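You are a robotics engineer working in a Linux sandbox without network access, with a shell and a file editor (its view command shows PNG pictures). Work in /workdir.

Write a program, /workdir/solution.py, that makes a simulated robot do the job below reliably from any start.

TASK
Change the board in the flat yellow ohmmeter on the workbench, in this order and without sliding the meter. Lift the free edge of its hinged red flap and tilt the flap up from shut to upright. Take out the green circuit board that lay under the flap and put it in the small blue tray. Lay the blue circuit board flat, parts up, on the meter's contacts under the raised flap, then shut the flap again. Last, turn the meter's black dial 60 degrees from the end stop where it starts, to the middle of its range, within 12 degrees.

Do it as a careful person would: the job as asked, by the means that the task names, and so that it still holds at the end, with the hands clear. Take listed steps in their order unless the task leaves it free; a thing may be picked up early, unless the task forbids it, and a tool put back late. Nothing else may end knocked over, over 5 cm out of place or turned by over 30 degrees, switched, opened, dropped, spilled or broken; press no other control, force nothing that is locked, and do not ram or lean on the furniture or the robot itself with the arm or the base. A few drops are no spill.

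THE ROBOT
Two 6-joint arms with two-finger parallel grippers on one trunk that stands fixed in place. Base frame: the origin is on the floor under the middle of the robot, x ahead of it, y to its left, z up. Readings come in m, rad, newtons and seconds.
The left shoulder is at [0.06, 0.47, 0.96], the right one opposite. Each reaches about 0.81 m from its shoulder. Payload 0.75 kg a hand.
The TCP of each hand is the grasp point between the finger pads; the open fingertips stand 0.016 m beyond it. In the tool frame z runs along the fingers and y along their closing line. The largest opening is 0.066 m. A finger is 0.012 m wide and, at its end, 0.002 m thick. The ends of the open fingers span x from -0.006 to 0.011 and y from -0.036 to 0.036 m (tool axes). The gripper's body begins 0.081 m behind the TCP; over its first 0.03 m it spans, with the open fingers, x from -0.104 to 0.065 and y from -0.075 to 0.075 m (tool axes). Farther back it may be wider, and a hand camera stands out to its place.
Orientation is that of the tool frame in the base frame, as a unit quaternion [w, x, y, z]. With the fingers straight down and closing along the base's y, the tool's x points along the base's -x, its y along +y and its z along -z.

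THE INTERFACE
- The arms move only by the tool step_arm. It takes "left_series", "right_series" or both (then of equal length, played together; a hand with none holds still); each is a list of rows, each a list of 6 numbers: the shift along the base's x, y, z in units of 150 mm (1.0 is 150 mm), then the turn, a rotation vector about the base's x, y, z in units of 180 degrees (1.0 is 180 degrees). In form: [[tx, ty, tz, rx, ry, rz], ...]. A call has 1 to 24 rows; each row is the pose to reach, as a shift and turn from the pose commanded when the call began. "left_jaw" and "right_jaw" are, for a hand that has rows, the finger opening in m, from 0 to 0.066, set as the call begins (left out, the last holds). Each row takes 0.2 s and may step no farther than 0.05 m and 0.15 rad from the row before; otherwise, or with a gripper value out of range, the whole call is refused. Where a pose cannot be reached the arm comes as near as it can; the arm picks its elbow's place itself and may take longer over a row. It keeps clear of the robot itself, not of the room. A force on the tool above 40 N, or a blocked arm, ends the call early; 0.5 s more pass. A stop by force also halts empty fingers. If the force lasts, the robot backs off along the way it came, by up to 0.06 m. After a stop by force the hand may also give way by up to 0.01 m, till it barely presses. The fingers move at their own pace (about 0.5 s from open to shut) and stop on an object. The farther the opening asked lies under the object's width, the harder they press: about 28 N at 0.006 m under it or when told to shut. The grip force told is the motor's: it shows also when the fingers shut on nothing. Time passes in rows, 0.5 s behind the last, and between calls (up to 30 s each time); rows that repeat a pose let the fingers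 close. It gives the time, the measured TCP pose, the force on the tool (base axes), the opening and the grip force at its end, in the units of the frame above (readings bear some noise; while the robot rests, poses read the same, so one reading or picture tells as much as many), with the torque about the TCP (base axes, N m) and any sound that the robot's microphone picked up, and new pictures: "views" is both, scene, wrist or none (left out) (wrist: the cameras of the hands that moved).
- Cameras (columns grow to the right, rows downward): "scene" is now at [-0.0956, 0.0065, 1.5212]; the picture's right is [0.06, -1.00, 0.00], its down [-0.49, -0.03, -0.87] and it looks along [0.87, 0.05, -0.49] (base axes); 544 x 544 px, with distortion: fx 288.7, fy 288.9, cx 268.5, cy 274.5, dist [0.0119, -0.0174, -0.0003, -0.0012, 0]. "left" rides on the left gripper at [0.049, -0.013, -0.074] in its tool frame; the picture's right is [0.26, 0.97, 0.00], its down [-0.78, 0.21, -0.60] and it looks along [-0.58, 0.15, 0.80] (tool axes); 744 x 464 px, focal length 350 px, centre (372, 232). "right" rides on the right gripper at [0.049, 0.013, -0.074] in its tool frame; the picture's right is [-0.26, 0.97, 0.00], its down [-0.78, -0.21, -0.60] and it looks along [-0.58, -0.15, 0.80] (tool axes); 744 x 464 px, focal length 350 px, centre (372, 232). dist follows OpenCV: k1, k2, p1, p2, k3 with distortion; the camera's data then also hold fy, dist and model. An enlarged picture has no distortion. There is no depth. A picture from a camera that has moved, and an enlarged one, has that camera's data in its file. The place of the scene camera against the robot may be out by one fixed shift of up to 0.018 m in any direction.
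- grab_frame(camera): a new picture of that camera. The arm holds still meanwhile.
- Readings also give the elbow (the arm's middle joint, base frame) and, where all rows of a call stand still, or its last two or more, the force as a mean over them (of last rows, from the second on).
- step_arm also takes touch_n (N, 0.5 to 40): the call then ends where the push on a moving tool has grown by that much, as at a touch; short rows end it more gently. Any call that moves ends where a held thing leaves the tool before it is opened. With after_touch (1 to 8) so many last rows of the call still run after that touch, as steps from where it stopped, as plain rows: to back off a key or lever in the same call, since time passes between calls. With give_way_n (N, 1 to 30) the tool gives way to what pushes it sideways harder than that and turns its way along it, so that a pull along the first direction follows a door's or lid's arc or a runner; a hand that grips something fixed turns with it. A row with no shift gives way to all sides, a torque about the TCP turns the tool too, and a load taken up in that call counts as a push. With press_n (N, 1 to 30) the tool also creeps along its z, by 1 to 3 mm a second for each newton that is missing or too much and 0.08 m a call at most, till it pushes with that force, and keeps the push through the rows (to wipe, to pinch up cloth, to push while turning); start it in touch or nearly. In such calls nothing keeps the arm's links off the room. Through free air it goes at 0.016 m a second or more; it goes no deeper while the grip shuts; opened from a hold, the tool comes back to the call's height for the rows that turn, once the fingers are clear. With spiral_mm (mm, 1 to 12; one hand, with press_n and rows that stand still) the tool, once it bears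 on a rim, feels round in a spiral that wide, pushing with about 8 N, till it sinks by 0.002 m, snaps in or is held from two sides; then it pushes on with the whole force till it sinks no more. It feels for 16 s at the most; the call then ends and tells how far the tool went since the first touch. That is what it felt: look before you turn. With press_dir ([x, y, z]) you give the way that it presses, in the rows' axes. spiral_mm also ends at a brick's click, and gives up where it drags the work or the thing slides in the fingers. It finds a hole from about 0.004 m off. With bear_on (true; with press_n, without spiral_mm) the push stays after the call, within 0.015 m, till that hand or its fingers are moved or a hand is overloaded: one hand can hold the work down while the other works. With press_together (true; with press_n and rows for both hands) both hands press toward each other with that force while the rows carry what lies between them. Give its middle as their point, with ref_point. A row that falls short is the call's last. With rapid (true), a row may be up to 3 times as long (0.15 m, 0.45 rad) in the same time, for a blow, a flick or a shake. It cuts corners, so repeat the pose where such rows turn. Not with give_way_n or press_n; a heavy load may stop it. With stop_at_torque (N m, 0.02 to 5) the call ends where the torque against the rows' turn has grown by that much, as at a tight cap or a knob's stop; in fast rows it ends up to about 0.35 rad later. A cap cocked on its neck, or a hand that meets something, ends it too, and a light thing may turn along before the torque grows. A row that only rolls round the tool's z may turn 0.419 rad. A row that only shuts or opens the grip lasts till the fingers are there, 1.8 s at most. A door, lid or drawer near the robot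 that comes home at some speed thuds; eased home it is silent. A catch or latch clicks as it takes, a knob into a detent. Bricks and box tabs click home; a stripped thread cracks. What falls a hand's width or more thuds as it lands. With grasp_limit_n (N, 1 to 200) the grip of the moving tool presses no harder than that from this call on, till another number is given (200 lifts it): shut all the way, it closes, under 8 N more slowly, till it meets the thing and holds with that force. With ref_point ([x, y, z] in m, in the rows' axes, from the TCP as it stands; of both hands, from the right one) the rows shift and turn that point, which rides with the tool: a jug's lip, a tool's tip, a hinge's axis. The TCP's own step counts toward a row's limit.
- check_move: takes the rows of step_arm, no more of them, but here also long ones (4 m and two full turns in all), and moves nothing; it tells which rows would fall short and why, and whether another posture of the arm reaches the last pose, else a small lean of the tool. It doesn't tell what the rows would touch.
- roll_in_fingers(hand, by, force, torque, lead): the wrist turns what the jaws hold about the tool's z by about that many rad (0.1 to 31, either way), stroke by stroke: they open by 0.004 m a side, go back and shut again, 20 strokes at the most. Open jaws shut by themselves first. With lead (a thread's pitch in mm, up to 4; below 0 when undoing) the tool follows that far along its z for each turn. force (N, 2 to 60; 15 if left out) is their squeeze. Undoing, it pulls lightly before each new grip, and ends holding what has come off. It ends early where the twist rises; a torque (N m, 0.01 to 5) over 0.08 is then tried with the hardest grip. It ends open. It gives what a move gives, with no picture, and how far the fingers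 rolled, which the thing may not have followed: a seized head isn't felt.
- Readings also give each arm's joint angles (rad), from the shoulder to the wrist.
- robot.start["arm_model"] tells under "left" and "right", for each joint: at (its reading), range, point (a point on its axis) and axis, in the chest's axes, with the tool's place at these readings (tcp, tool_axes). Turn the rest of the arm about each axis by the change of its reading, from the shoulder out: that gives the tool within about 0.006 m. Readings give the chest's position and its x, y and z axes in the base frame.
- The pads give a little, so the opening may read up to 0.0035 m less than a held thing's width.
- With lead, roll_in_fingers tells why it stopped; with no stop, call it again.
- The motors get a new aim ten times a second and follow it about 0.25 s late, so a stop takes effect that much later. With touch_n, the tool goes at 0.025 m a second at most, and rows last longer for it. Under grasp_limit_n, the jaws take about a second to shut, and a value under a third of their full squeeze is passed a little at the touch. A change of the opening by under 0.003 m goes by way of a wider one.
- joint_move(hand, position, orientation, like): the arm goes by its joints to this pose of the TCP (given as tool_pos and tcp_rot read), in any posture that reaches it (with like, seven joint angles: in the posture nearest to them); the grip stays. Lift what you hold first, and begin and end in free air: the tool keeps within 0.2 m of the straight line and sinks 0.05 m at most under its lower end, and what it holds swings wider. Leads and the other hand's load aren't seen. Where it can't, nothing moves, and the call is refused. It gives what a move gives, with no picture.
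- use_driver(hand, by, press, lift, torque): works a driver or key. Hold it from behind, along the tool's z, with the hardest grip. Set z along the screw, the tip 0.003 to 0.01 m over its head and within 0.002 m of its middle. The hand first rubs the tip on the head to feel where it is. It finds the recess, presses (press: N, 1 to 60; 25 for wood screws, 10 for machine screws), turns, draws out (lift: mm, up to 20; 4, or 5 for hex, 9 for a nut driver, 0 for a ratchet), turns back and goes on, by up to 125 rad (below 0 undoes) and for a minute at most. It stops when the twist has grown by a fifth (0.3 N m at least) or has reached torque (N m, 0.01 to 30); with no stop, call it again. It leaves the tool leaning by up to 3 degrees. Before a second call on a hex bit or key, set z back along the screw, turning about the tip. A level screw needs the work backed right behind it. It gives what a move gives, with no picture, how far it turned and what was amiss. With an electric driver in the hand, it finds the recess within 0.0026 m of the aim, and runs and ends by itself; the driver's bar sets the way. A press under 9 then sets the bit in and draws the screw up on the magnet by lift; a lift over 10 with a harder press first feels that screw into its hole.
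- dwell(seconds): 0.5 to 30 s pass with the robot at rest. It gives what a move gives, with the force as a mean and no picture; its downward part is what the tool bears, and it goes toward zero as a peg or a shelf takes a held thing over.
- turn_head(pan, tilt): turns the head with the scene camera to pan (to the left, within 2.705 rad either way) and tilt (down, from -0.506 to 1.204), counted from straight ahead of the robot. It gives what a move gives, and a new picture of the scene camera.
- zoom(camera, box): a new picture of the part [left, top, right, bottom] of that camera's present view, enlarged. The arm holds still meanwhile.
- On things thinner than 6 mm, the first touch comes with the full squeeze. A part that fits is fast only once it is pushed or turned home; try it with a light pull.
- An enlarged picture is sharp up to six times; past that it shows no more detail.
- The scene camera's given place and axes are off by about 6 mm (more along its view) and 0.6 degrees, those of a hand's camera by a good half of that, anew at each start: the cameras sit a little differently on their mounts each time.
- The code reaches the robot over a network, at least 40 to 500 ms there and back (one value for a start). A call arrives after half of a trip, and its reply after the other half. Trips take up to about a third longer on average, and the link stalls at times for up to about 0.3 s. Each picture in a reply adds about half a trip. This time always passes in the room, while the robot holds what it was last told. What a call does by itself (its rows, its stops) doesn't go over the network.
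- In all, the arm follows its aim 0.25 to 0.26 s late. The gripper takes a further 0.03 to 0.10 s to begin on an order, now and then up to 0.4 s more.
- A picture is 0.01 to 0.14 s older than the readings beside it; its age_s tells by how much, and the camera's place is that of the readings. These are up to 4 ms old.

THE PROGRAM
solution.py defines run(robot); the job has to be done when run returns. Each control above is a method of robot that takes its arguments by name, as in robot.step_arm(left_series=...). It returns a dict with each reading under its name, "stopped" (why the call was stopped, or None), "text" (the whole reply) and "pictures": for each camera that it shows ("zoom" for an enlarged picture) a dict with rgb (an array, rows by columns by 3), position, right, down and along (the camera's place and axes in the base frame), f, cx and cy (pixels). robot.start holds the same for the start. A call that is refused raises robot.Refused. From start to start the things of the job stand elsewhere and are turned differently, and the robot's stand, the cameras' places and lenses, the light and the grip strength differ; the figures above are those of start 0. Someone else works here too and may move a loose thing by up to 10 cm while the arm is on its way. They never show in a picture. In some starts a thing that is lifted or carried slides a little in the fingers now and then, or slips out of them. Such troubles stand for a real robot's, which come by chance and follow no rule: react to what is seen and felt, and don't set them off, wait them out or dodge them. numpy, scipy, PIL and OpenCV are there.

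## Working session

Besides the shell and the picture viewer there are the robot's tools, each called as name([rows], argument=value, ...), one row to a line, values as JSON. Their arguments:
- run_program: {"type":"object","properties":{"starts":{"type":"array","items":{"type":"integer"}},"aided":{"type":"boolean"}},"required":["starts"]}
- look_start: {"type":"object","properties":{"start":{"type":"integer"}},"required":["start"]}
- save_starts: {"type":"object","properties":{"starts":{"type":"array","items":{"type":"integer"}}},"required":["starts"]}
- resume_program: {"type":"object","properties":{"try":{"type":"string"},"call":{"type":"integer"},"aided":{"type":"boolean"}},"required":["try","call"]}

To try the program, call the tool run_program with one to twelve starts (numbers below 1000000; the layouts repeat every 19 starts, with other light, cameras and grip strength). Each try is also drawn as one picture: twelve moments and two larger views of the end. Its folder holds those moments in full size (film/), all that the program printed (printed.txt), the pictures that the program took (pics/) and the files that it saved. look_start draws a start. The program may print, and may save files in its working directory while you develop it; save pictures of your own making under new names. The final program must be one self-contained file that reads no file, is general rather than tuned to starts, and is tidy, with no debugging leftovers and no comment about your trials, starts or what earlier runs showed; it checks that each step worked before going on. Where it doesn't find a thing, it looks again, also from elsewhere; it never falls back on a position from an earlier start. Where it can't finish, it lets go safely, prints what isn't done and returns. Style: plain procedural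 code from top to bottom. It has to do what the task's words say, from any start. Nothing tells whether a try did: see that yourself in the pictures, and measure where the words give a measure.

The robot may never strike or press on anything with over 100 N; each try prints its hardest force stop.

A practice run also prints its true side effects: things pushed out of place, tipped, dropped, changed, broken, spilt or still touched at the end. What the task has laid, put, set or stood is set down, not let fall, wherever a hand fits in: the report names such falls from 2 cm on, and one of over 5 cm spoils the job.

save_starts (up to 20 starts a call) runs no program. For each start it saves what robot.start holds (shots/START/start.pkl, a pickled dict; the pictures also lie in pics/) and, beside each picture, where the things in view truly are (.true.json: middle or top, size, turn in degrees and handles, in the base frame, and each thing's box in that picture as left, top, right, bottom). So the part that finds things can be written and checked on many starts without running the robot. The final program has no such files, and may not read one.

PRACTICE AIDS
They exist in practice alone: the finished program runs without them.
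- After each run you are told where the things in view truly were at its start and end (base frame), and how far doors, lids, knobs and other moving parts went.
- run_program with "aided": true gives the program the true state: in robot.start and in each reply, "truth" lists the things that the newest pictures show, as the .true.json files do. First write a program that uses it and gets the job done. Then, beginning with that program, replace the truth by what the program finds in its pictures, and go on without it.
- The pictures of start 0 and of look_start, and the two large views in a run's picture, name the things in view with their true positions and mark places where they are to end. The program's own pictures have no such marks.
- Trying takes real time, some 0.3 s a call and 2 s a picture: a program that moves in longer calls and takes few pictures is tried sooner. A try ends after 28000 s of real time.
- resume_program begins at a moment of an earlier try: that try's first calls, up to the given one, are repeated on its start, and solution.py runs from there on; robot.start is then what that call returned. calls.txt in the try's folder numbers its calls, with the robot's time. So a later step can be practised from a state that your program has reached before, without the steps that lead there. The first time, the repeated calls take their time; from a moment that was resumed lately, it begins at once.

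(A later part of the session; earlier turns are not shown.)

View /tmp/a.png

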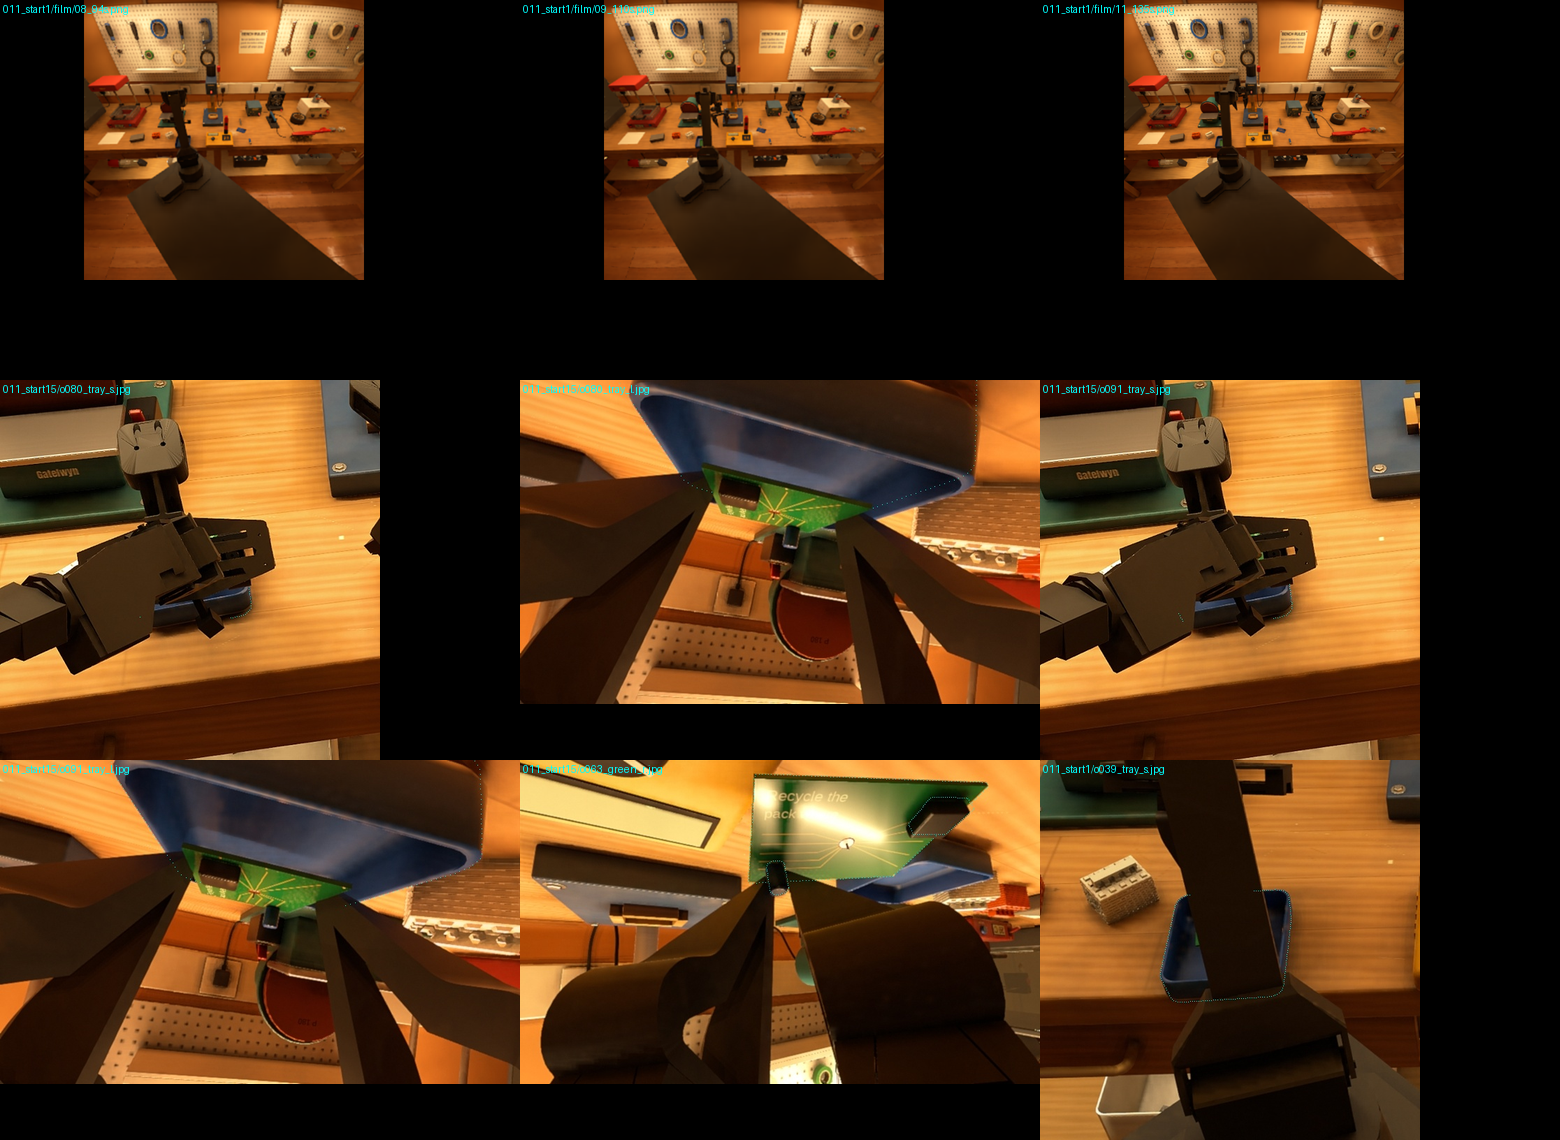

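```bash
cd /workdir && wc -l src/*.py dev/*.py && cat src/10_geometry.py src/20_shapes.py src/30_belief.py
```

```text
   126 src/10_geometry.py
   107 src/20_shapes.py
   128 src/30_belief.py
   320 src/40_vision.py
   280 src/50_motion.py
   147 src/60_looking.py
    76 src/70_flap.py
   281 src/80_boards.py
    54 src/85_dial.py
    67 src/90_run.py
    35 dev/base0.py
    72 dev/base1.py
     4 dev/build.py
    17 dev/e1.py
    11 dev/e2.py
     9 dev/e3.py
     2 dev/full.py
    18 dev/hyst.py
    25 dev/kin.py
    15 dev/layouts.py
    23 dev/lib.py
    22 dev/model.py
    13 dev/mont.py
    16 dev/p1.py
    15 dev/p2.py
     9 dev/p3.py
    19 dev/p4.py
    16 dev/plot.py
    21 dev/replay.py
     7 dev/t1.py
    15 dev/t2.py
    37 dev/t3.py
    25 dev/t4.py
     9 dev/t5.py
    46 dev/t6.py
    10 dev/t7.py
    48 dev/tail.py
    24 dev/u1.py
    36 dev/u2.py
    26 dev/u3.py
   119 dev/vis.py
  2350 total
"""Change the board in the ohmmeter: raise the flap, swap the boards, shut the flap, set the dial.

Everything is located by fitting outline models to the camera pictures. One Kalman filter holds the poses
of the things together with the errors of the arms' joint readings and of the cameras' mounts.
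Lengths are in metres and angles in radians, except where a name or a table says otherwise.
"""
import functools
import itertools

import cv2
import numpy as np
from scipy.spatial import ConvexHull
from scipy.spatial.transform import Rotation

inv = np.linalg.inv
norm = np.linalg.norm
rad = np.radians
MM = 0.001
UP = np.array([0.0, 0.0, 1.0])


# ---------------------------------------------------------------- poses

def pose(rotation=np.eye(3), position=(0, 0, 0)):
    T = np.eye(4)
    T[:3, :3] = rotation
    T[:3, 3] = position
    return T


def rot_y(a):
    c, s = np.cos(a), np.sin(a)
    return np.array([[c, 0, s], [0, 1, 0], [-s, 0, c]])


def rot_z(a):
    c, s = np.cos(a), np.sin(a)
    return np.array([[c, -s, 0], [s, c, 0], [0, 0, 1]])


def small_pose(step):
    """The pose given by a rotation vector and a shift, six numbers in all."""
    return pose(cv2.Rodrigues(np.array(step[:3], float))[0], step[3:])


def pose_step(T):
    return np.r_[Rotation.from_matrix(T[:3, :3]).as_rotvec(), T[:3, 3]]


def apply(T, points):
    return np.asarray(points, float) @ T[:3, :3].T + T[:3, 3]


def shifted(T, shift):
    return pose(T[:3, :3], T[:3, 3] + shift)


def backed_off(T, distance):
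    return shifted(T, -distance * T[:3, 2])


def bearing(vector):
    return np.arctan2(vector[1], vector[0])


def wrap(angle, period=2 * np.pi):
    return (angle + period / 2) % period - period / 2


def levelled(T):
    return pose(rot_z(bearing(T[:3, 0])), T[:3, 3])


def between(poses, stride, turn):
    """Poses along the straight legs from the first pose to the last, in steps no larger than given."""
    path = []
    for A, B in zip(poses, poses[1:]):
        step = pose_step(inv(A) @ B)
        count = max(1, int(np.ceil(max(norm(step[3:]) / stride, norm(step[:3]) / turn))))
        path += [A @ small_pose(step * i / count) for i in range(1, count + 1)]
    return path


def pointing(azimuth, tilt):
    """Tool axes with the fingers leaning from straight down toward an azimuth and closing level."""
    return rot_z(azimuth) @ rot_y(np.pi - tilt)


# ---------------------------------------------------------------- arms

HANDS = ('left', 'right')
SHOULDER = {'left': np.array([0.06, 0.47, 0.96]), 'right': np.array([0.06, -0.47, 0.96])}
JOINT_SIGN = {'left': np.array([-1, 1, 1, -1, 1, -1]), 'right': np.ones(6)}
UPPER_ARM = np.array([0.05955, 0.0, 0.3])
FOREARM = 0.3
HAND_LENGTH = 0.1997
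WRIST_REACH = 0.598
JOINT_LOW = np.array([-2.9, -1.6, 0.3, -2.9, 0.12, -2.9])
JOINT_HIGH = np.array([2.9, 1.18, 2.9, 2.9, 2.1, 2.9])
WIDE_OPEN = 0.066


def tool_pose(hand, q):
    upper = rot_z(q[0]) @ rot_y(q[1])
    lower = upper @ rot_y(q[2])
    axes = lower @ rot_z(q[3]) @ rot_y(q[4]) @ rot_z(q[5])
    return pose(axes, SHOULDER[hand] + upper @ UPPER_ARM + FOREARM * lower[:, 2] + HAND_LENGTH * axes[:, 2])


def wrist_offset(hand, T):
    return T[:3, 3] - HAND_LENGTH * T[:3, 2] - SHOULDER[hand]


def joints_for(hand, T):
    """Joint angles for a tool pose, elbow up and wrist bent down; the arm is stretched if it is too far."""
    wrist = wrist_offset(hand, T)
    upper = norm(UPPER_ARM)
    crook = np.arctan2(UPPER_ARM[0], UPPER_ARM[2])
    bend = np.arccos(np.clip((wrist @ wrist - upper ** 2 - FOREARM ** 2) / (2 * upper * FOREARM), -1, 0.997))
    waist = bearing(wrist)
    lift = np.arctan2(norm(wrist[:2]), wrist[2]) - np.arctan2(FOREARM * np.sin(bend), upper + FOREARM * np.cos(bend))
    W = (rot_z(waist) @ rot_y(lift + bend)).T @ T[:3, :3]
    return np.array([waist, lift - crook, bend + crook, np.arctan2(W[1, 2], W[0, 2]),
                     np.arccos(np.clip(W[2, 2], -1, 1)), np.arctan2(W[2, 1], -W[2, 0])])


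# ---------------------------------------------------------------- shapes (tables in mm)
# The meter's frame lies on the bench under its middle, x toward the hinge, y toward the dial's side.
# A board's frame lies under its middle, x along its length.

PAD = np.array([0, -50, 34]) * MM
HINGE = np.array([48, -50, 70]) * MM
KNOB = np.array([-22, 45, 48]) * MM
MARK_HEIGHT = 53.1 * MM
CAPACITOR = np.array([25, 12.7, 1.6]) * MM
CHIP_TOP = np.array([[x, y, 6.3] for x in (-28, -25, -22) for y in (-17.5, -15.5, -13.5)]) * MM
TRAY_FLOOR = np.array([0, 0, 3.5]) * MM
FINGER_CORNER = np.array([8.4, 0, 16]) * MM
BOARDS = ('green', 'blue')
THINGS = ('meter', 'tray') + BOARDS
NOUN = {'meter': 'meter', 'tray': 'tray', 'green': 'green board', 'blue': 'blue board'}


def box(x0, x1, y0, y1, z0, z1, rounding=0.0):
    signs = np.array(list(itertools.product((-1, 1), repeat=3)))
    low, high = np.array([x0, y0, z0]), np.array([x1, y1, z1])
    corners = (low + high) / 2 + signs * ((high - low) / 2 - rounding)
    bulges = np.array(list(itertools.product((0, 1), repeat=3))[1:], float)
    bulges /= norm(bulges, axis=1)[:, None]
    return np.unique((corners[:, None] + rounding * signs[:, None] * bulges).reshape(-1, 3), axis=0) * MM


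def disc(x, y, *rings):
    """Points of a round, upright body, from its (radius, height) rings."""
    a = np.linspace(0, 2 * np.pi, 20, endpoint=False)
    return np.vstack([np.c_[x + r * np.cos(a), y + r * np.sin(a), np.full(len(a), z)] for r, z in rings]) * MM


def part(name, points, colour=None):
    """A convex piece of a thing. One without a colour only hides others."""
    hull = ConvexHull(points)
    return {'name': name, 'points': points, 'colour': colour, 'faces': points[hull.simplices],
            'planes': np.unique(hull.equations.round(7), axis=0)}


def moved_part(piece, T):
    normals = piece['planes'][:, :3] @ T[:3, :3].T
    planes = np.c_[normals, piece['planes'][:, 3] - normals @ T[:3, 3]]
    return {**piece, 'points': apply(T, piece['points']), 'planes': planes}


def board_shape(colour):
    x, y, z = CAPACITOR / MM
    return [part('plate', box(-35, 35, -25, 25, 0, z), colour),
            part('capacitor', disc(x, y, (3.6, z), (3.6, 12), (2.6, 13)), 'blue'),
            part('chip', box(-31.7, -18.5, -20.8, -9.9, z, 6.3), 'black')]


FLAP_SHAPE = [part('flap', box(-93, 2, -14, 14, -3, 3, 2), 'red'),
              part('tab', box(-103, -93, -10, 10, -2.6, 18, 2), 'red'),
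              part('foot', box(-56, -40, -9, 9, -10, -3))]
SHAPES = {
    'meter': [part('body', box(-70, 70, -95, 95, 4.4, 32, 8.2), 'yellow'),
              part('pad', box(-30, 30, -80, -20, 32, 34), 'black'),
              part('post', box(39.2, 57.5, -63.5, -36.5, 30, 65, 2.5), 'black'),
              part('display', box(26, 57.6, 7, 83, 31.5, 32.1), 'black'),
              part('knob', disc(-22, 45, (13.2, 44.7), (14, 47), (14, 49), (12.7, 51.6)), 'black'),
              part('stem', disc(-22, 45, (6.3, 32), (6.3, 44.7)), 'black')],
    'tray': [part('tray', np.vstack([disc(x, y, (11.8, 0), (14, 24.3), (13, 25.2))
                                     for x in (-41.5, 41.5) for y in (-36, 36)]), 'dark')],
    'green': board_shape('green'),
    'blue': board_shape('blue'),
}
TRAY_WALLS = [part('wall', box(*sides, 0, 25))
              for sides in ((-55, -51, -50, 50), (51, 55, -50, 50), (-55, 55, -50, -46), (-55, 55, 46, 50))]


def flap_pose(angle):
    return pose(rot_y(angle), HINGE)


@functools.lru_cache(maxsize=None)
def hand_shape(opening_mm):
    """The pieces of a hand in its tool frame."""
    sections = [(16, -1.6, 8.4, 0, 1.65), (-30, -17.7, 17.8, 4.4, 21.4), (-60, -30, 30, 4.4, 36), (-81, -30, 30, 4.4, 36)]
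    pieces = []
    for side in (-1, 1):
        rings = [np.array([[x, side * (opening_mm / 2 + y), z] for x in (x0, x1) for y in (y0, y1)]) * MM
                 for z, x0, x1, y0, y1 in sections]
        pieces += [part('tip', np.vstack(rings[:2]), 'black'), part('finger', np.vstack(rings[1:]))]
    return pieces + [part('rail', box(-32, 32, -75, 75, -111, -81)), part('lens', box(30, 65, -32, 32, -111, -70)),
                     part('block', box(-106, -30, -23, 23, -135, -94)), part('wrist', box(-35, 35, -35, 35, -230, -111))]


def surface_points(piece, spacing):
    points = []
    for a, b, c in piece['faces']:
        count = int(max(norm(b - a), norm(c - a), norm(c - b)) / spacing) + 1
        i, j = np.nonzero(np.add.outer(range(count + 1), range(count + 1)) <= count)
        points.append(a + (np.outer(i, b - a) + np.outer(j, c - a)) / count)
    points = np.vstack(points)
    return np.vstack([piece['points'], points[np.unique(np.round(points / spacing), axis=0, return_index=True)[1]]])


@functools.lru_cache(maxsize=None)
def hand_points(opening_mm):
    return np.vstack([surface_points(piece, 0.004 if piece['name'] == 'tip' else 0.012)
                      for piece in hand_shape(opening_mm)])


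BOARD_POINTS = surface_points(SHAPES['green'][0], 0.005)


# ---------------------------------------------------------------- what is known about the world
# Each frame hangs from a parent and has six uncertain numbers: a small turn and shift, or, for a hand,
# the errors of its six joint readings.

FRAMES = HANDS + ('left base', 'right base', 'left camera', 'right camera', 'scene camera', 'head', 'bench') + THINGS
BENCH_HEIGHT_GUESS = 0.8
LYING = (0.004, 0.004, 0.12, 0.008, 0.008, 0.0005)
PROPPED = (0.03, 0.03, 0.12, 0.008, 0.008, 0.0015)
LEANING = (0.15, 0.15, 0.15, 0.012, 0.012, 0.008)
JOINT_DRIFT = np.array([0.003, 0.003, 0.003, 0.012, 0.006, 0.012])

world = {}


def block(name):
    return slice(6 * FRAMES.index(name), 6 * FRAMES.index(name) + 6)


def joint_readings(hand):
    return np.delete(world['reply'][hand + '_joint angles'], 2) * JOINT_SIGN[hand]


def locate(name, tweak=None):
    """The pose of a frame in the base frame, optionally with one frame's numbers changed a little."""
    if name is None:
        return np.eye(4)
    step = tweak[1] if tweak and tweak[0] == name else None
    if name in HANDS:
        q = joint_readings(name) + world['joint error'][name]
        return locate(name + ' base', tweak) @ tool_pose(name, q if step is None else q + step)
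    T = locate(world['parent'][name], tweak) @ world['pose'][name]
    return T if step is None else T @ small_pose(step)


def lineage(name):
    if name is None:
        return []
    return [name] + lineage(name + ' base' if name in HANDS else world['parent'][name])


def attach(name, parent, T, spread):
    """Start afresh on a frame: it hangs from this parent, at the pose T in the base frame."""
    world['parent'][name] = parent
    world['pose'][name] = inv(locate(parent)) @ T
    world['covariance'][block(name)] = 0
    world['covariance'][:, block(name)] = 0
    loosen(name, spread)


def loosen(name, spread):
    world['covariance'][block(name), block(name)] += np.diag(np.square(spread))


def known(name):
    return name in world['pose']


def relative(observer, name):
    """The pose of one frame seen from another, and how it changes with the uncertain numbers."""
    T = inv(locate(observer)) @ locate(name)
    jacobian = np.zeros((6, 6 * len(FRAMES)))
    for frame in set(lineage(observer)) ^ set(lineage(name)):
        for i, step in enumerate(np.eye(6) * 1e-5):
            change = inv(T) @ inv(locate(observer, (frame, step))) @ locate(name, (frame, step))
            jacobian[:, block(frame).start + i] = pose_step(change) / 1e-5
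    return T, jacobian


def correct(jacobian, prior, step, information):
    """Take in a measured change of a relative pose."""
    gain = world['covariance'] @ jacobian.T @ inv(prior)
    world['covariance'] -= gain @ (prior - inv(inv(prior) + information)) @ gain.T
    change = gain @ step
    for name in FRAMES:
        if name in HANDS:
            world['joint error'][name] = world['joint error'][name] + change[block(name)]
        elif known(name):
            world['pose'][name] = world['pose'][name] @ small_pose(change[block(name)])


def note(reply):
    """Keep the newest readings. An arm's errors are less sure the farther it has moved."""
    before = {hand: joint_readings(hand) for hand in HANDS}
    world['reply'] = reply
    for hand in HANDS:
        travel = np.abs(joint_readings(hand) - before[hand])
        loosen(hand, JOINT_DRIFT * np.sqrt(0.5 * travel + 0.5 * travel.max()))
        loosen(hand + ' base', np.array([0, 0, 0, 1, 1, 1]) * MM * np.sqrt(travel.max()))
    return reply


def camera_pose(picture):
    u, _, v = np.linalg.svd(np.c_[picture['right'], picture['down'], picture['along']])
    return pose(u @ v, picture['position'])


def begin(robot):
    start = robot.start
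    world.clear()
    world.update({'robot': robot, 'reply': start, 'parent': {}, 'pose': {}, 'flap': 0.0, 'flap sure': True,
                  'covariance': np.zeros((6 * len(FRAMES),) * 2), 'joint error': {}, 'command': {}, 'lag': {},
                  'lost': set()})
    for hand in HANDS:
        world['joint error'][hand] = np.zeros(6)
        world['command'][hand] = joint_readings(hand)
        world['lag'][hand] = np.zeros((2, 6))
        attach(hand + ' base', None, np.eye(4), (0, 0, 0, 0.002, 0.002, 0.002))
        loosen(hand, (0.02, 0.02, 0.02, 0.045, 0.03, 0.045))
        attach(hand + ' camera', hand, camera_pose(start['pictures'][hand]), (0.005,) * 3 + (0.003,) * 3)
    attach('head', None, camera_pose(start['pictures']['scene']), np.zeros(6))
    attach('scene camera', 'head', locate('head'), (0.01,) * 3 + (0.012,) * 3)
    attach('bench', None, pose(position=BENCH_HEIGHT_GUESS * UP), (0.002, 0.002, 0, 0, 0, 0.02))


def opening_mm(hand):
    return max(0, round(world['reply'][hand + '_opening'] / MM))


def pieces_of(name):
    """The pieces of a thing or a hand as it now stands, in its own frame."""
    if name in HANDS:
        return hand_shape(opening_mm(name))
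    if name != 'meter':
        return SHAPES[name]
    flap = [moved_part(piece, flap_pose(world['flap'])) for piece in FLAP_SHAPE]
    return SHAPES['meter'] + [piece if world['flap sure'] else {**piece, 'colour': None} for piece in flap]
```

```bash
cd /workdir && cat src/40_vision.py
```

```text
# ---------------------------------------------------------------- fitting outlines to pictures

EDGE_WEIGHT = {'red': 1.0, 'green': 1.0, 'blue': 1.0, 'dark': 1.0, 'black': 0.6, 'yellow': 0.3}
KEY_COLOUR = {'meter': 'red', 'tray': 'blue', 'green': 'green', 'blue': 'blue'}
GOOD_FIT = 0.6
FAIR_FIT = 0.5


def soft_step(x):
    return 1 / (1 + np.exp(-np.clip(x, -30, 30)))


def project(picture, points):
    """Pixels of points given in the camera's frame."""
    depth = np.maximum(points[..., 2], 1e-3)
    x, y = points[..., 0] / depth, points[..., 1] / depth
    if picture.get('dist') is not None:
        k1, k2, p1, p2, k3 = picture['dist']
        r = np.minimum(x * x + y * y, 2.5)
        s = 1 + r * (k1 + r * (k2 + r * k3))
        x, y = x * s + 2 * p1 * x * y + p2 * (r + 2 * x * x), y * s + p1 * (r + 2 * y * y) + 2 * p2 * x * y
    return np.stack([picture['cx'] - 0.5 + picture['f'] * x,
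                     picture['cy'] - 0.5 + picture.get('fy', picture['f']) * y], -1)


def sample(image, pixels):
    grid = pixels.reshape(len(pixels), -1, 2).astype(np.float32)
    values = cv2.remap(image, grid[..., 0], grid[..., 1], cv2.INTER_LINEAR, borderMode=cv2.BORDER_REPLICATE)
    return values.reshape(pixels.shape[:-1] + image.shape[2:])


def prepare(picture, camera):
    """A picture with its colour maps and with a mask of what the camera's own fingers leave free."""
    smooth = cv2.GaussianBlur(picture['rgb'].astype(np.float32), (0, 0), 0.7)
    r, g, b = np.log(smooth + 8).transpose(2, 0, 1)
    light = np.maximum.reduce(cv2.split(smooth))
    light /= np.percentile(light[::4, ::4], 85)
    maps = {'red': soft_step((r - g - 1.1) / 0.1) * soft_step((light - 0.2) / 0.04),
            'green': soft_step((g - r + 0.15) / 0.08) * soft_step((g - b - 0.25) / 0.1),
            'blue': soft_step((b - r + 0.55) / 0.15) * soft_step((b - g + 0.25) / 0.08),
            'black': soft_step((0.36 - light) / 0.07),
            'yellow': soft_step((g - b - 1.2) / 0.1) * soft_step((0.8 - r + g) / 0.1)}
    maps['dark'] = np.maximum(maps['blue'], maps['black'])
    inside = np.zeros(light.shape, np.float32)
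    inside[3:-3, 3:-3] = 1
    view = {**picture, 'camera': camera + ' camera', 'smooth': smooth, 'maps': maps, 'inside': inside}
    fingers = np.zeros(light.shape, np.uint8)
    if camera in HANDS:
        T = inv(locate(view['camera'])) @ locate(camera)
        for piece in pieces_of(camera)[:4]:
            pixels = np.clip(project(view, apply(T, piece['points'])), -5000, 5000)
            cv2.fillConvexPoly(fingers, cv2.convexHull(pixels.astype(np.int32)), 1)
    view['free'] = inside * (1 - cv2.dilate(fingers, np.ones((11, 11))))
    return view


def ray_entry(piece, eye, points):
    """Where the rays from the eye through the points enter a piece: 0 at the eye, 1 at the point, inf if never."""
    normals = piece['planes'][:, :3]
    rate = (points - eye) @ normals.T
    t = -(normals @ eye + piece['planes'][:, 3]) / np.where(np.abs(rate) < 1e-12, 1e-12, rate)
    enter, leave = np.where(rate < 0, t, 0).max(1), np.where(rate >= 0, t, np.inf).min(1)
    return np.where(enter < leave, enter, np.inf)


def bystanders(name, view):
    """The pieces of the other things and hands, in the frame of the named thing."""
    others = [other for other in THINGS + HANDS if other != name and (other in HANDS or known(other))
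              and other + ' camera' != view['camera']]
    back = inv(locate(name))
    return [moved_part(piece, back @ locate(other))
            for other in others for piece in (TRAY_WALLS if other == 'tray' else pieces_of(other))]


def rim(view, piece, T, spacing):
    """Points spaced round the outline of one piece, in its own frame, and their outward directions in the picture."""
    seen = apply(T, piece['points'])
    pixels = project(view, seen)
    a = cv2.convexHull(pixels.astype(np.float32), returnPoints=False)[:, 0]
    b = np.roll(a, -1)
    sides = pixels[b] - pixels[a]
    lengths = norm(sides, axis=1) + 1e-9
    ends = np.r_[0, np.cumsum(lengths)]
    along = np.arange(spacing / 2, ends[-1], max(spacing, ends[-1] / 200))
    k = np.searchsorted(ends, along) - 1
    t = (along - ends[k]) / lengths[k]
    t = t * seen[a[k], 2] / (t * seen[a[k], 2] + (1 - t) * seen[b[k], 2])
    points = piece['points'][a[k]] * (1 - t[:, None]) + piece['points'][b[k]] * t[:, None]
    return points, np.c_[sides[k, 1], -sides[k, 0]] / lengths[k, None]


def outline(view, pieces, others, T, spacing):
    """The points of the pieces' outlines that should show as edges, with their outward directions and colours."""
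    eye = inv(T)[:3, 3]
    size = np.array(view['free'].shape[::-1])
    spans = [(other, project(view, apply(T, other['points']))) for other in pieces + others]
    found = [(np.zeros((0, 3)), np.zeros((0, 2)), np.zeros(0, str))]
    for piece in pieces:
        if piece['colour'] is None or apply(T, piece['points'])[:, 2].min() < 0.008:
            continue
        points, normals = rim(view, piece, T, spacing)
        pixels = project(view, apply(T, points))
        depth = apply(T, points)[:, 2]
        margin = np.c_[normals, np.zeros(len(points))] * (2 * depth[:, None] / view['f']) @ T[:3, :3]
        keep = ((pixels > -60) & (pixels < size + 60)).all(1)
        for other, span in spans:
            near = keep & ((pixels > span.min(0) - 3) & (pixels < span.max(0) + 3)).all(1)
            if other is piece or not near.any():
                continue
            clear = ray_entry(other, eye, (points - margin)[near]) > 1 - 0.0008 / depth[near]
            beside = ray_entry(other, eye, (points + margin)[near])
            if other['colour'] == piece['colour'] or other['name'] == 'finger':
                clear &= np.isinf(beside)
            elif other['name'] != 'body':
                clear &= beside > 1 - 0.004 / depth[near]
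            if piece['name'] == 'plate' and other['colour'] == 'black':
                clear &= np.isinf(beside) | (points[near, 2] > 0.0008)
            keep[near] = clear
        found.append((points[keep], normals[keep], np.full(keep.sum(), piece['colour'])))
    return [np.concatenate(column) for column in zip(*found)]


def pixel_rates(view, T, points):
    """How the pixels of points change with a small turn and shift of their frame: an n x 2 x 6 array."""
    pixels = project(view, apply(T, points))
    rates = np.stack([project(view, apply(T, points + 1e-5 * axis)) - pixels for axis in np.eye(3)], -1) / 1e-5
    return np.concatenate([np.cross(points[:, None], rates), rates], -1)


def edge_score(view, free, pixels, normals, colours, shifts, width):
    """For each shift in the picture, how well the colours end within a width of an outline."""
    score = np.zeros(len(shifts))
    for colour in set(colours):
        at = pixels[colours == colour][:, None] + shifts
        out = width * normals[colours == colour][:, None]
        drop = sample(view['maps'][colour], at - out) - sample(view['maps'][colour], at + out)
        score += EDGE_WEIGHT[colour] * (np.maximum(drop, 0) * sample(free, at)).sum(0)
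    return score


def rough_fit(view, free, pieces, others, T, prior, farthest=100):
    """The best of the poses that the prior allows, to a few pixels: its score and its step from T."""
    points, normals, colours = outline(view, pieces, others, T, 6)
    if len(points) < 8:
        return 0.0, np.zeros(6)
    points, normals, colours = [column[::len(points) // 150 + 1] for column in (points, normals, colours)]
    rates = pixel_rates(view, T, points)
    slide = rates.mean(0)
    slide_spread = slide @ prior @ slide.T
    to_step = prior @ slide.T @ inv(slide_spread)
    root = (np.eye(6) - to_step @ slide) @ np.linalg.cholesky(prior)
    _, sizes, modes = np.linalg.svd((rates @ root).reshape(-1, 6) / np.sqrt(len(points)), full_matrices=False)
    levels = [np.linspace(-2.4, 2.4, min(2 * int(size / 1.5) + 3, most))[1:-1] if size > 1.5 else [0]
              for size, most in zip(sizes, (9, 7, 5))]
    reach = np.clip(3 * np.sqrt(np.diag(slide_spread)), 6, farthest)
    pitch = max(3, reach.max() / 20)
    shifts = pitch * np.array(list(itertools.product(*[range(-n, n + 1) for n in (reach / pitch).astype(int)])))
    likely = np.exp(-0.02 * ((shifts @ inv(slide_spread + 9 * np.eye(2))) * shifts).sum(1))
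    best = (0.0, np.zeros(6))
    for mix in itertools.product(*levels):
        step = root @ modes[:3].T @ mix
        pixels = project(view, apply(T @ small_pose(step), points))
        score = edge_score(view, free, pixels, normals, colours, shifts, 0.8 * pitch) * likely
        if score.max() > best[0]:
            best = (score.max(), step + to_step @ shifts[score.argmax()])
    return best


def nearest_edges(view, free, pixels, normals, colours, reach):
    """How far out from each outline point its colour ends, and whether it does so within reach."""
    offsets = np.arange(-reach - 2, reach + 2.1, 0.5)
    lines = pixels[:, None] + normals[:, None] * offsets[:, None]
    share = np.zeros(lines.shape[:2])
    for colour in set(colours):
        share[colours == colour] = sample(view['maps'][colour], lines[colours == colour])
    shade = sample(view['smooth'], lines)
    drop = share[:, :-8] - share[:, 8:]
    contrast = norm(shade[:, 3:-5] - shade[:, 5:-3], axis=2)
    offsets = offsets[4:-4]
    merit = np.maximum(drop, 0) * np.sqrt(contrast) * np.exp(-0.5 * (offsets / reach) ** 2) * sample(free, lines[:, 4:-4])
    best = merit.argmax(1)
    found = (drop[np.arange(len(best)), best] > 0.25) & (best > 0) & (best < len(offsets) - 1)
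    weight = np.where(np.abs(offsets - offsets[best][:, None]) <= 1.6, contrast, 0)
    weight = np.maximum(weight - 0.5 * weight.max(1, keepdims=True), 0) + 1e-9
    return (weight * offsets).sum(1) / weight.sum(1), found


def fine_fit(view, free, pieces, others, T, prior, step):
    """Pull the outline onto the edges: the share of it that fits, the step from T, and that step's information."""
    for reach in (10, 7, 5, 4, 3, 3):
        points, normals, colours = outline(view, pieces, others, T @ small_pose(step), 4)
        pixels = project(view, apply(T @ small_pose(step), points))
        shown = sample(free, pixels) > 0.5 if len(points) else np.zeros(0, bool)
        if shown.sum() < 20:
            return 0.0, step, None
        points, normals, colours, pixels = points[shown], normals[shown], colours[shown], pixels[shown]
        gap, found = nearest_edges(view, free, pixels, normals, colours, reach)
        edges = pixels + normals * gap[:, None]
        trust = np.array([EDGE_WEIGHT[colour] for colour in colours])
        for _ in range(3):
            now = T @ small_pose(step)
            miss = ((edges - project(view, apply(now, points))) * normals).sum(1)
            rates = (pixel_rates(view, now, points) * normals[..., None]).sum(1)
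            weight = found / (1 + (miss / (0.35 * reach)) ** 2) ** 2 / (0.25 * reach) ** 2 * min(1, 40 / len(points))
            information = rates.T @ (rates * weight[:, None])
            step = step + np.linalg.solve(information + inv(prior), rates.T @ (weight * miss) - inv(prior) @ step)
    return (trust * found * (np.abs(miss) < 1.3)).sum() / (trust.sum() + 5), step, information


def expectation(name, view):
    """A thing's expected pose in a camera's frame, with its Jacobian and covariance."""
    T, jacobian = relative(view['camera'], name)
    slack = np.diag(np.square([0.003] * 3 + [0.0003] * 3))
    return T, jacobian, jacobian @ world['covariance'] @ jacobian.T + slack


def chip_contrast(view, T):
    """How much less coloured a board is where its black chip should be than in the opposite corner."""
    def tint(points):
        r, g, b = np.log(sample(view['smooth'], project(view, apply(T, points))) + 8).T
        return np.mean(np.maximum(g, b) - r)

    return tint(CHIP_TOP * (-1, -1, 1)) - tint(CHIP_TOP)


def sight(name, view, needed=FAIR_FIT):
    """Look for a thing, or for the camera's own fingers, where expected. If it is there, learn from it."""
    T, jacobian, prior = expectation(name, view)
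    if name in HANDS:
        fit = (view, view['inside'], pieces_of(name)[:4], [], T, prior)
    else:
        fit = (view, view['free'], pieces_of(name), bystanders(name, view), T, prior)
    share, step, information = fine_fit(*fit, rough_fit(*fit)[1])
    surprise = np.sqrt(step @ inv(prior) @ step)
    trace('sight', name, view, T @ small_pose(step), share, surprise, step)
    if share < needed or surprise > 7 or name in BOARDS and chip_contrast(view, T @ small_pose(step)) < -0.4:
        return False
    correct(jacobian, prior, step, information)
    return True


def discover(name, view, parent, guesses, spread, needed=GOOD_FIT):
    """Try a thing at each of these poses. If it fits near one, it is known to be there from then on."""
    remembered = dict(world['parent']), dict(world['pose']), world['covariance'].copy()
    tries = []
    for guess in guesses:
        attach(name, parent, guess, spread)
        T, _, prior = expectation(name, view)
        fit = (view, view['free'], pieces_of(name), bystanders(name, view), T, prior)
        tries.append((*rough_fit(*fit, 6 + 0.012 * view['f'] / T[2, 3]), guess, fit))
    tries.sort(key=lambda entry: -entry[0])
    fits = [(*fine_fit(*fit, step)[:2], guess) for _, step, guess, fit in tries[:4 + len(tries) // 20]]
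    share, step, guess = max(fits, key=lambda entry: entry[0])
    if name in BOARDS and parent == 'bench':
        contrast = chip_contrast(view, inv(locate(view['camera'])) @ guess @ small_pose(step))
        guess = guess @ pose(rot_z(step[2] + np.pi * (contrast < 0)), (step[3], step[4], 0))
        share *= abs(contrast) > 0.2
    attach(name, parent, guess, spread)
    if share >= needed and sight(name, view, needed):
        return True
    world['parent'], world['pose'], world['covariance'] = remembered
    return False


def support_level(place):
    """How high over the bench a board would lie at this place."""
    for name, half, level in (('meter', (0.07, 0.095), PAD[2] - 0.001), ('tray', (0.05, 0.045), TRAY_FLOOR[2])):
        if known(name) and (np.abs(apply(inv(locate(name)), place)[:2]) < half).all():
            return level
    return 0.0


def key_point(name):
    """The middle of the patch of colour by which a thing is told, in its own frame."""
    if name == 'meter':
        return apply(flap_pose(world['flap']), (-0.053, 0, 0.002))
    return (0.012 if name == 'tray' else 0.002) * UP


def blob_places(name, view, rise=0.0):
    """Where a thing's key point would be for each patch of its colour, the largest patch first."""
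    mask = view['maps'][KEY_COLOUR[name]] * view['free'] > 0.5
    _, _, stats, centres = cv2.connectedComponentsWithStats(mask.astype(np.uint8))
    camera = locate(view['camera'])
    places = []
    for i in 1 + np.argsort(-stats[1:, cv2.CC_STAT_AREA]):
        ray = camera[:3, :3] @ np.r_[(centres[i] + 0.5 - (view['cx'], view['cy'])) / view['f'], 1]
        height = locate('bench')[2, 3] + key_point(name)[2] + rise - camera[2, 3]
        for level in (PAD[2] - 0.001, TRAY_FLOOR[2], 0.0) if name in BOARDS else (0.0,):
            depth = (height + level) / min(ray[2], -1e-3)
            place = camera[:3, 3] + depth * ray
            if support_level(place) == level:
                break
        area = stats[i, cv2.CC_STAT_AREA] * (depth / view['f']) ** 2
        if 3e-4 < area < 0.016 and min(norm(place - SHOULDER[hand]) for hand in HANDS) < 0.9:
            places.append(place)
    return places


def spot(name, view, thorough=False):
    """Find a thing anywhere in a picture; if thorough, also a board that leans or a thing that is partly hidden."""
    leaning = thorough and name in BOARDS
    variants = [np.eye(4)]
    if leaning:
        variants += [small_pose(np.r_[rad(lean) * axis, 0, 0, 0]) for axis in np.eye(3)[:2] for lean in (-40, -20, 20, 40)]
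    elif thorough:
        variants = [pose(position=(x, y, 0)) for x in (-0.02, 0, 0.02) for y in (-0.02, 0, 0.02)]
    for place in blob_places(name, view, 0.012 * leaning)[:3 if thorough else 5]:
        guesses = [pose(rot_z(yaw), place - rot_z(yaw) @ key_point(name)) @ variant
                   for yaw in rad(np.arange(0, 180 if name == 'tray' else 360, 20)) for variant in variants]
        raised = name in BOARDS and support_level(place) > 0
        if discover(name, view, 'bench', guesses, LEANING if leaning else PROPPED if raised else LYING):
            return True
    return False


def trace(*a):
    pass
```

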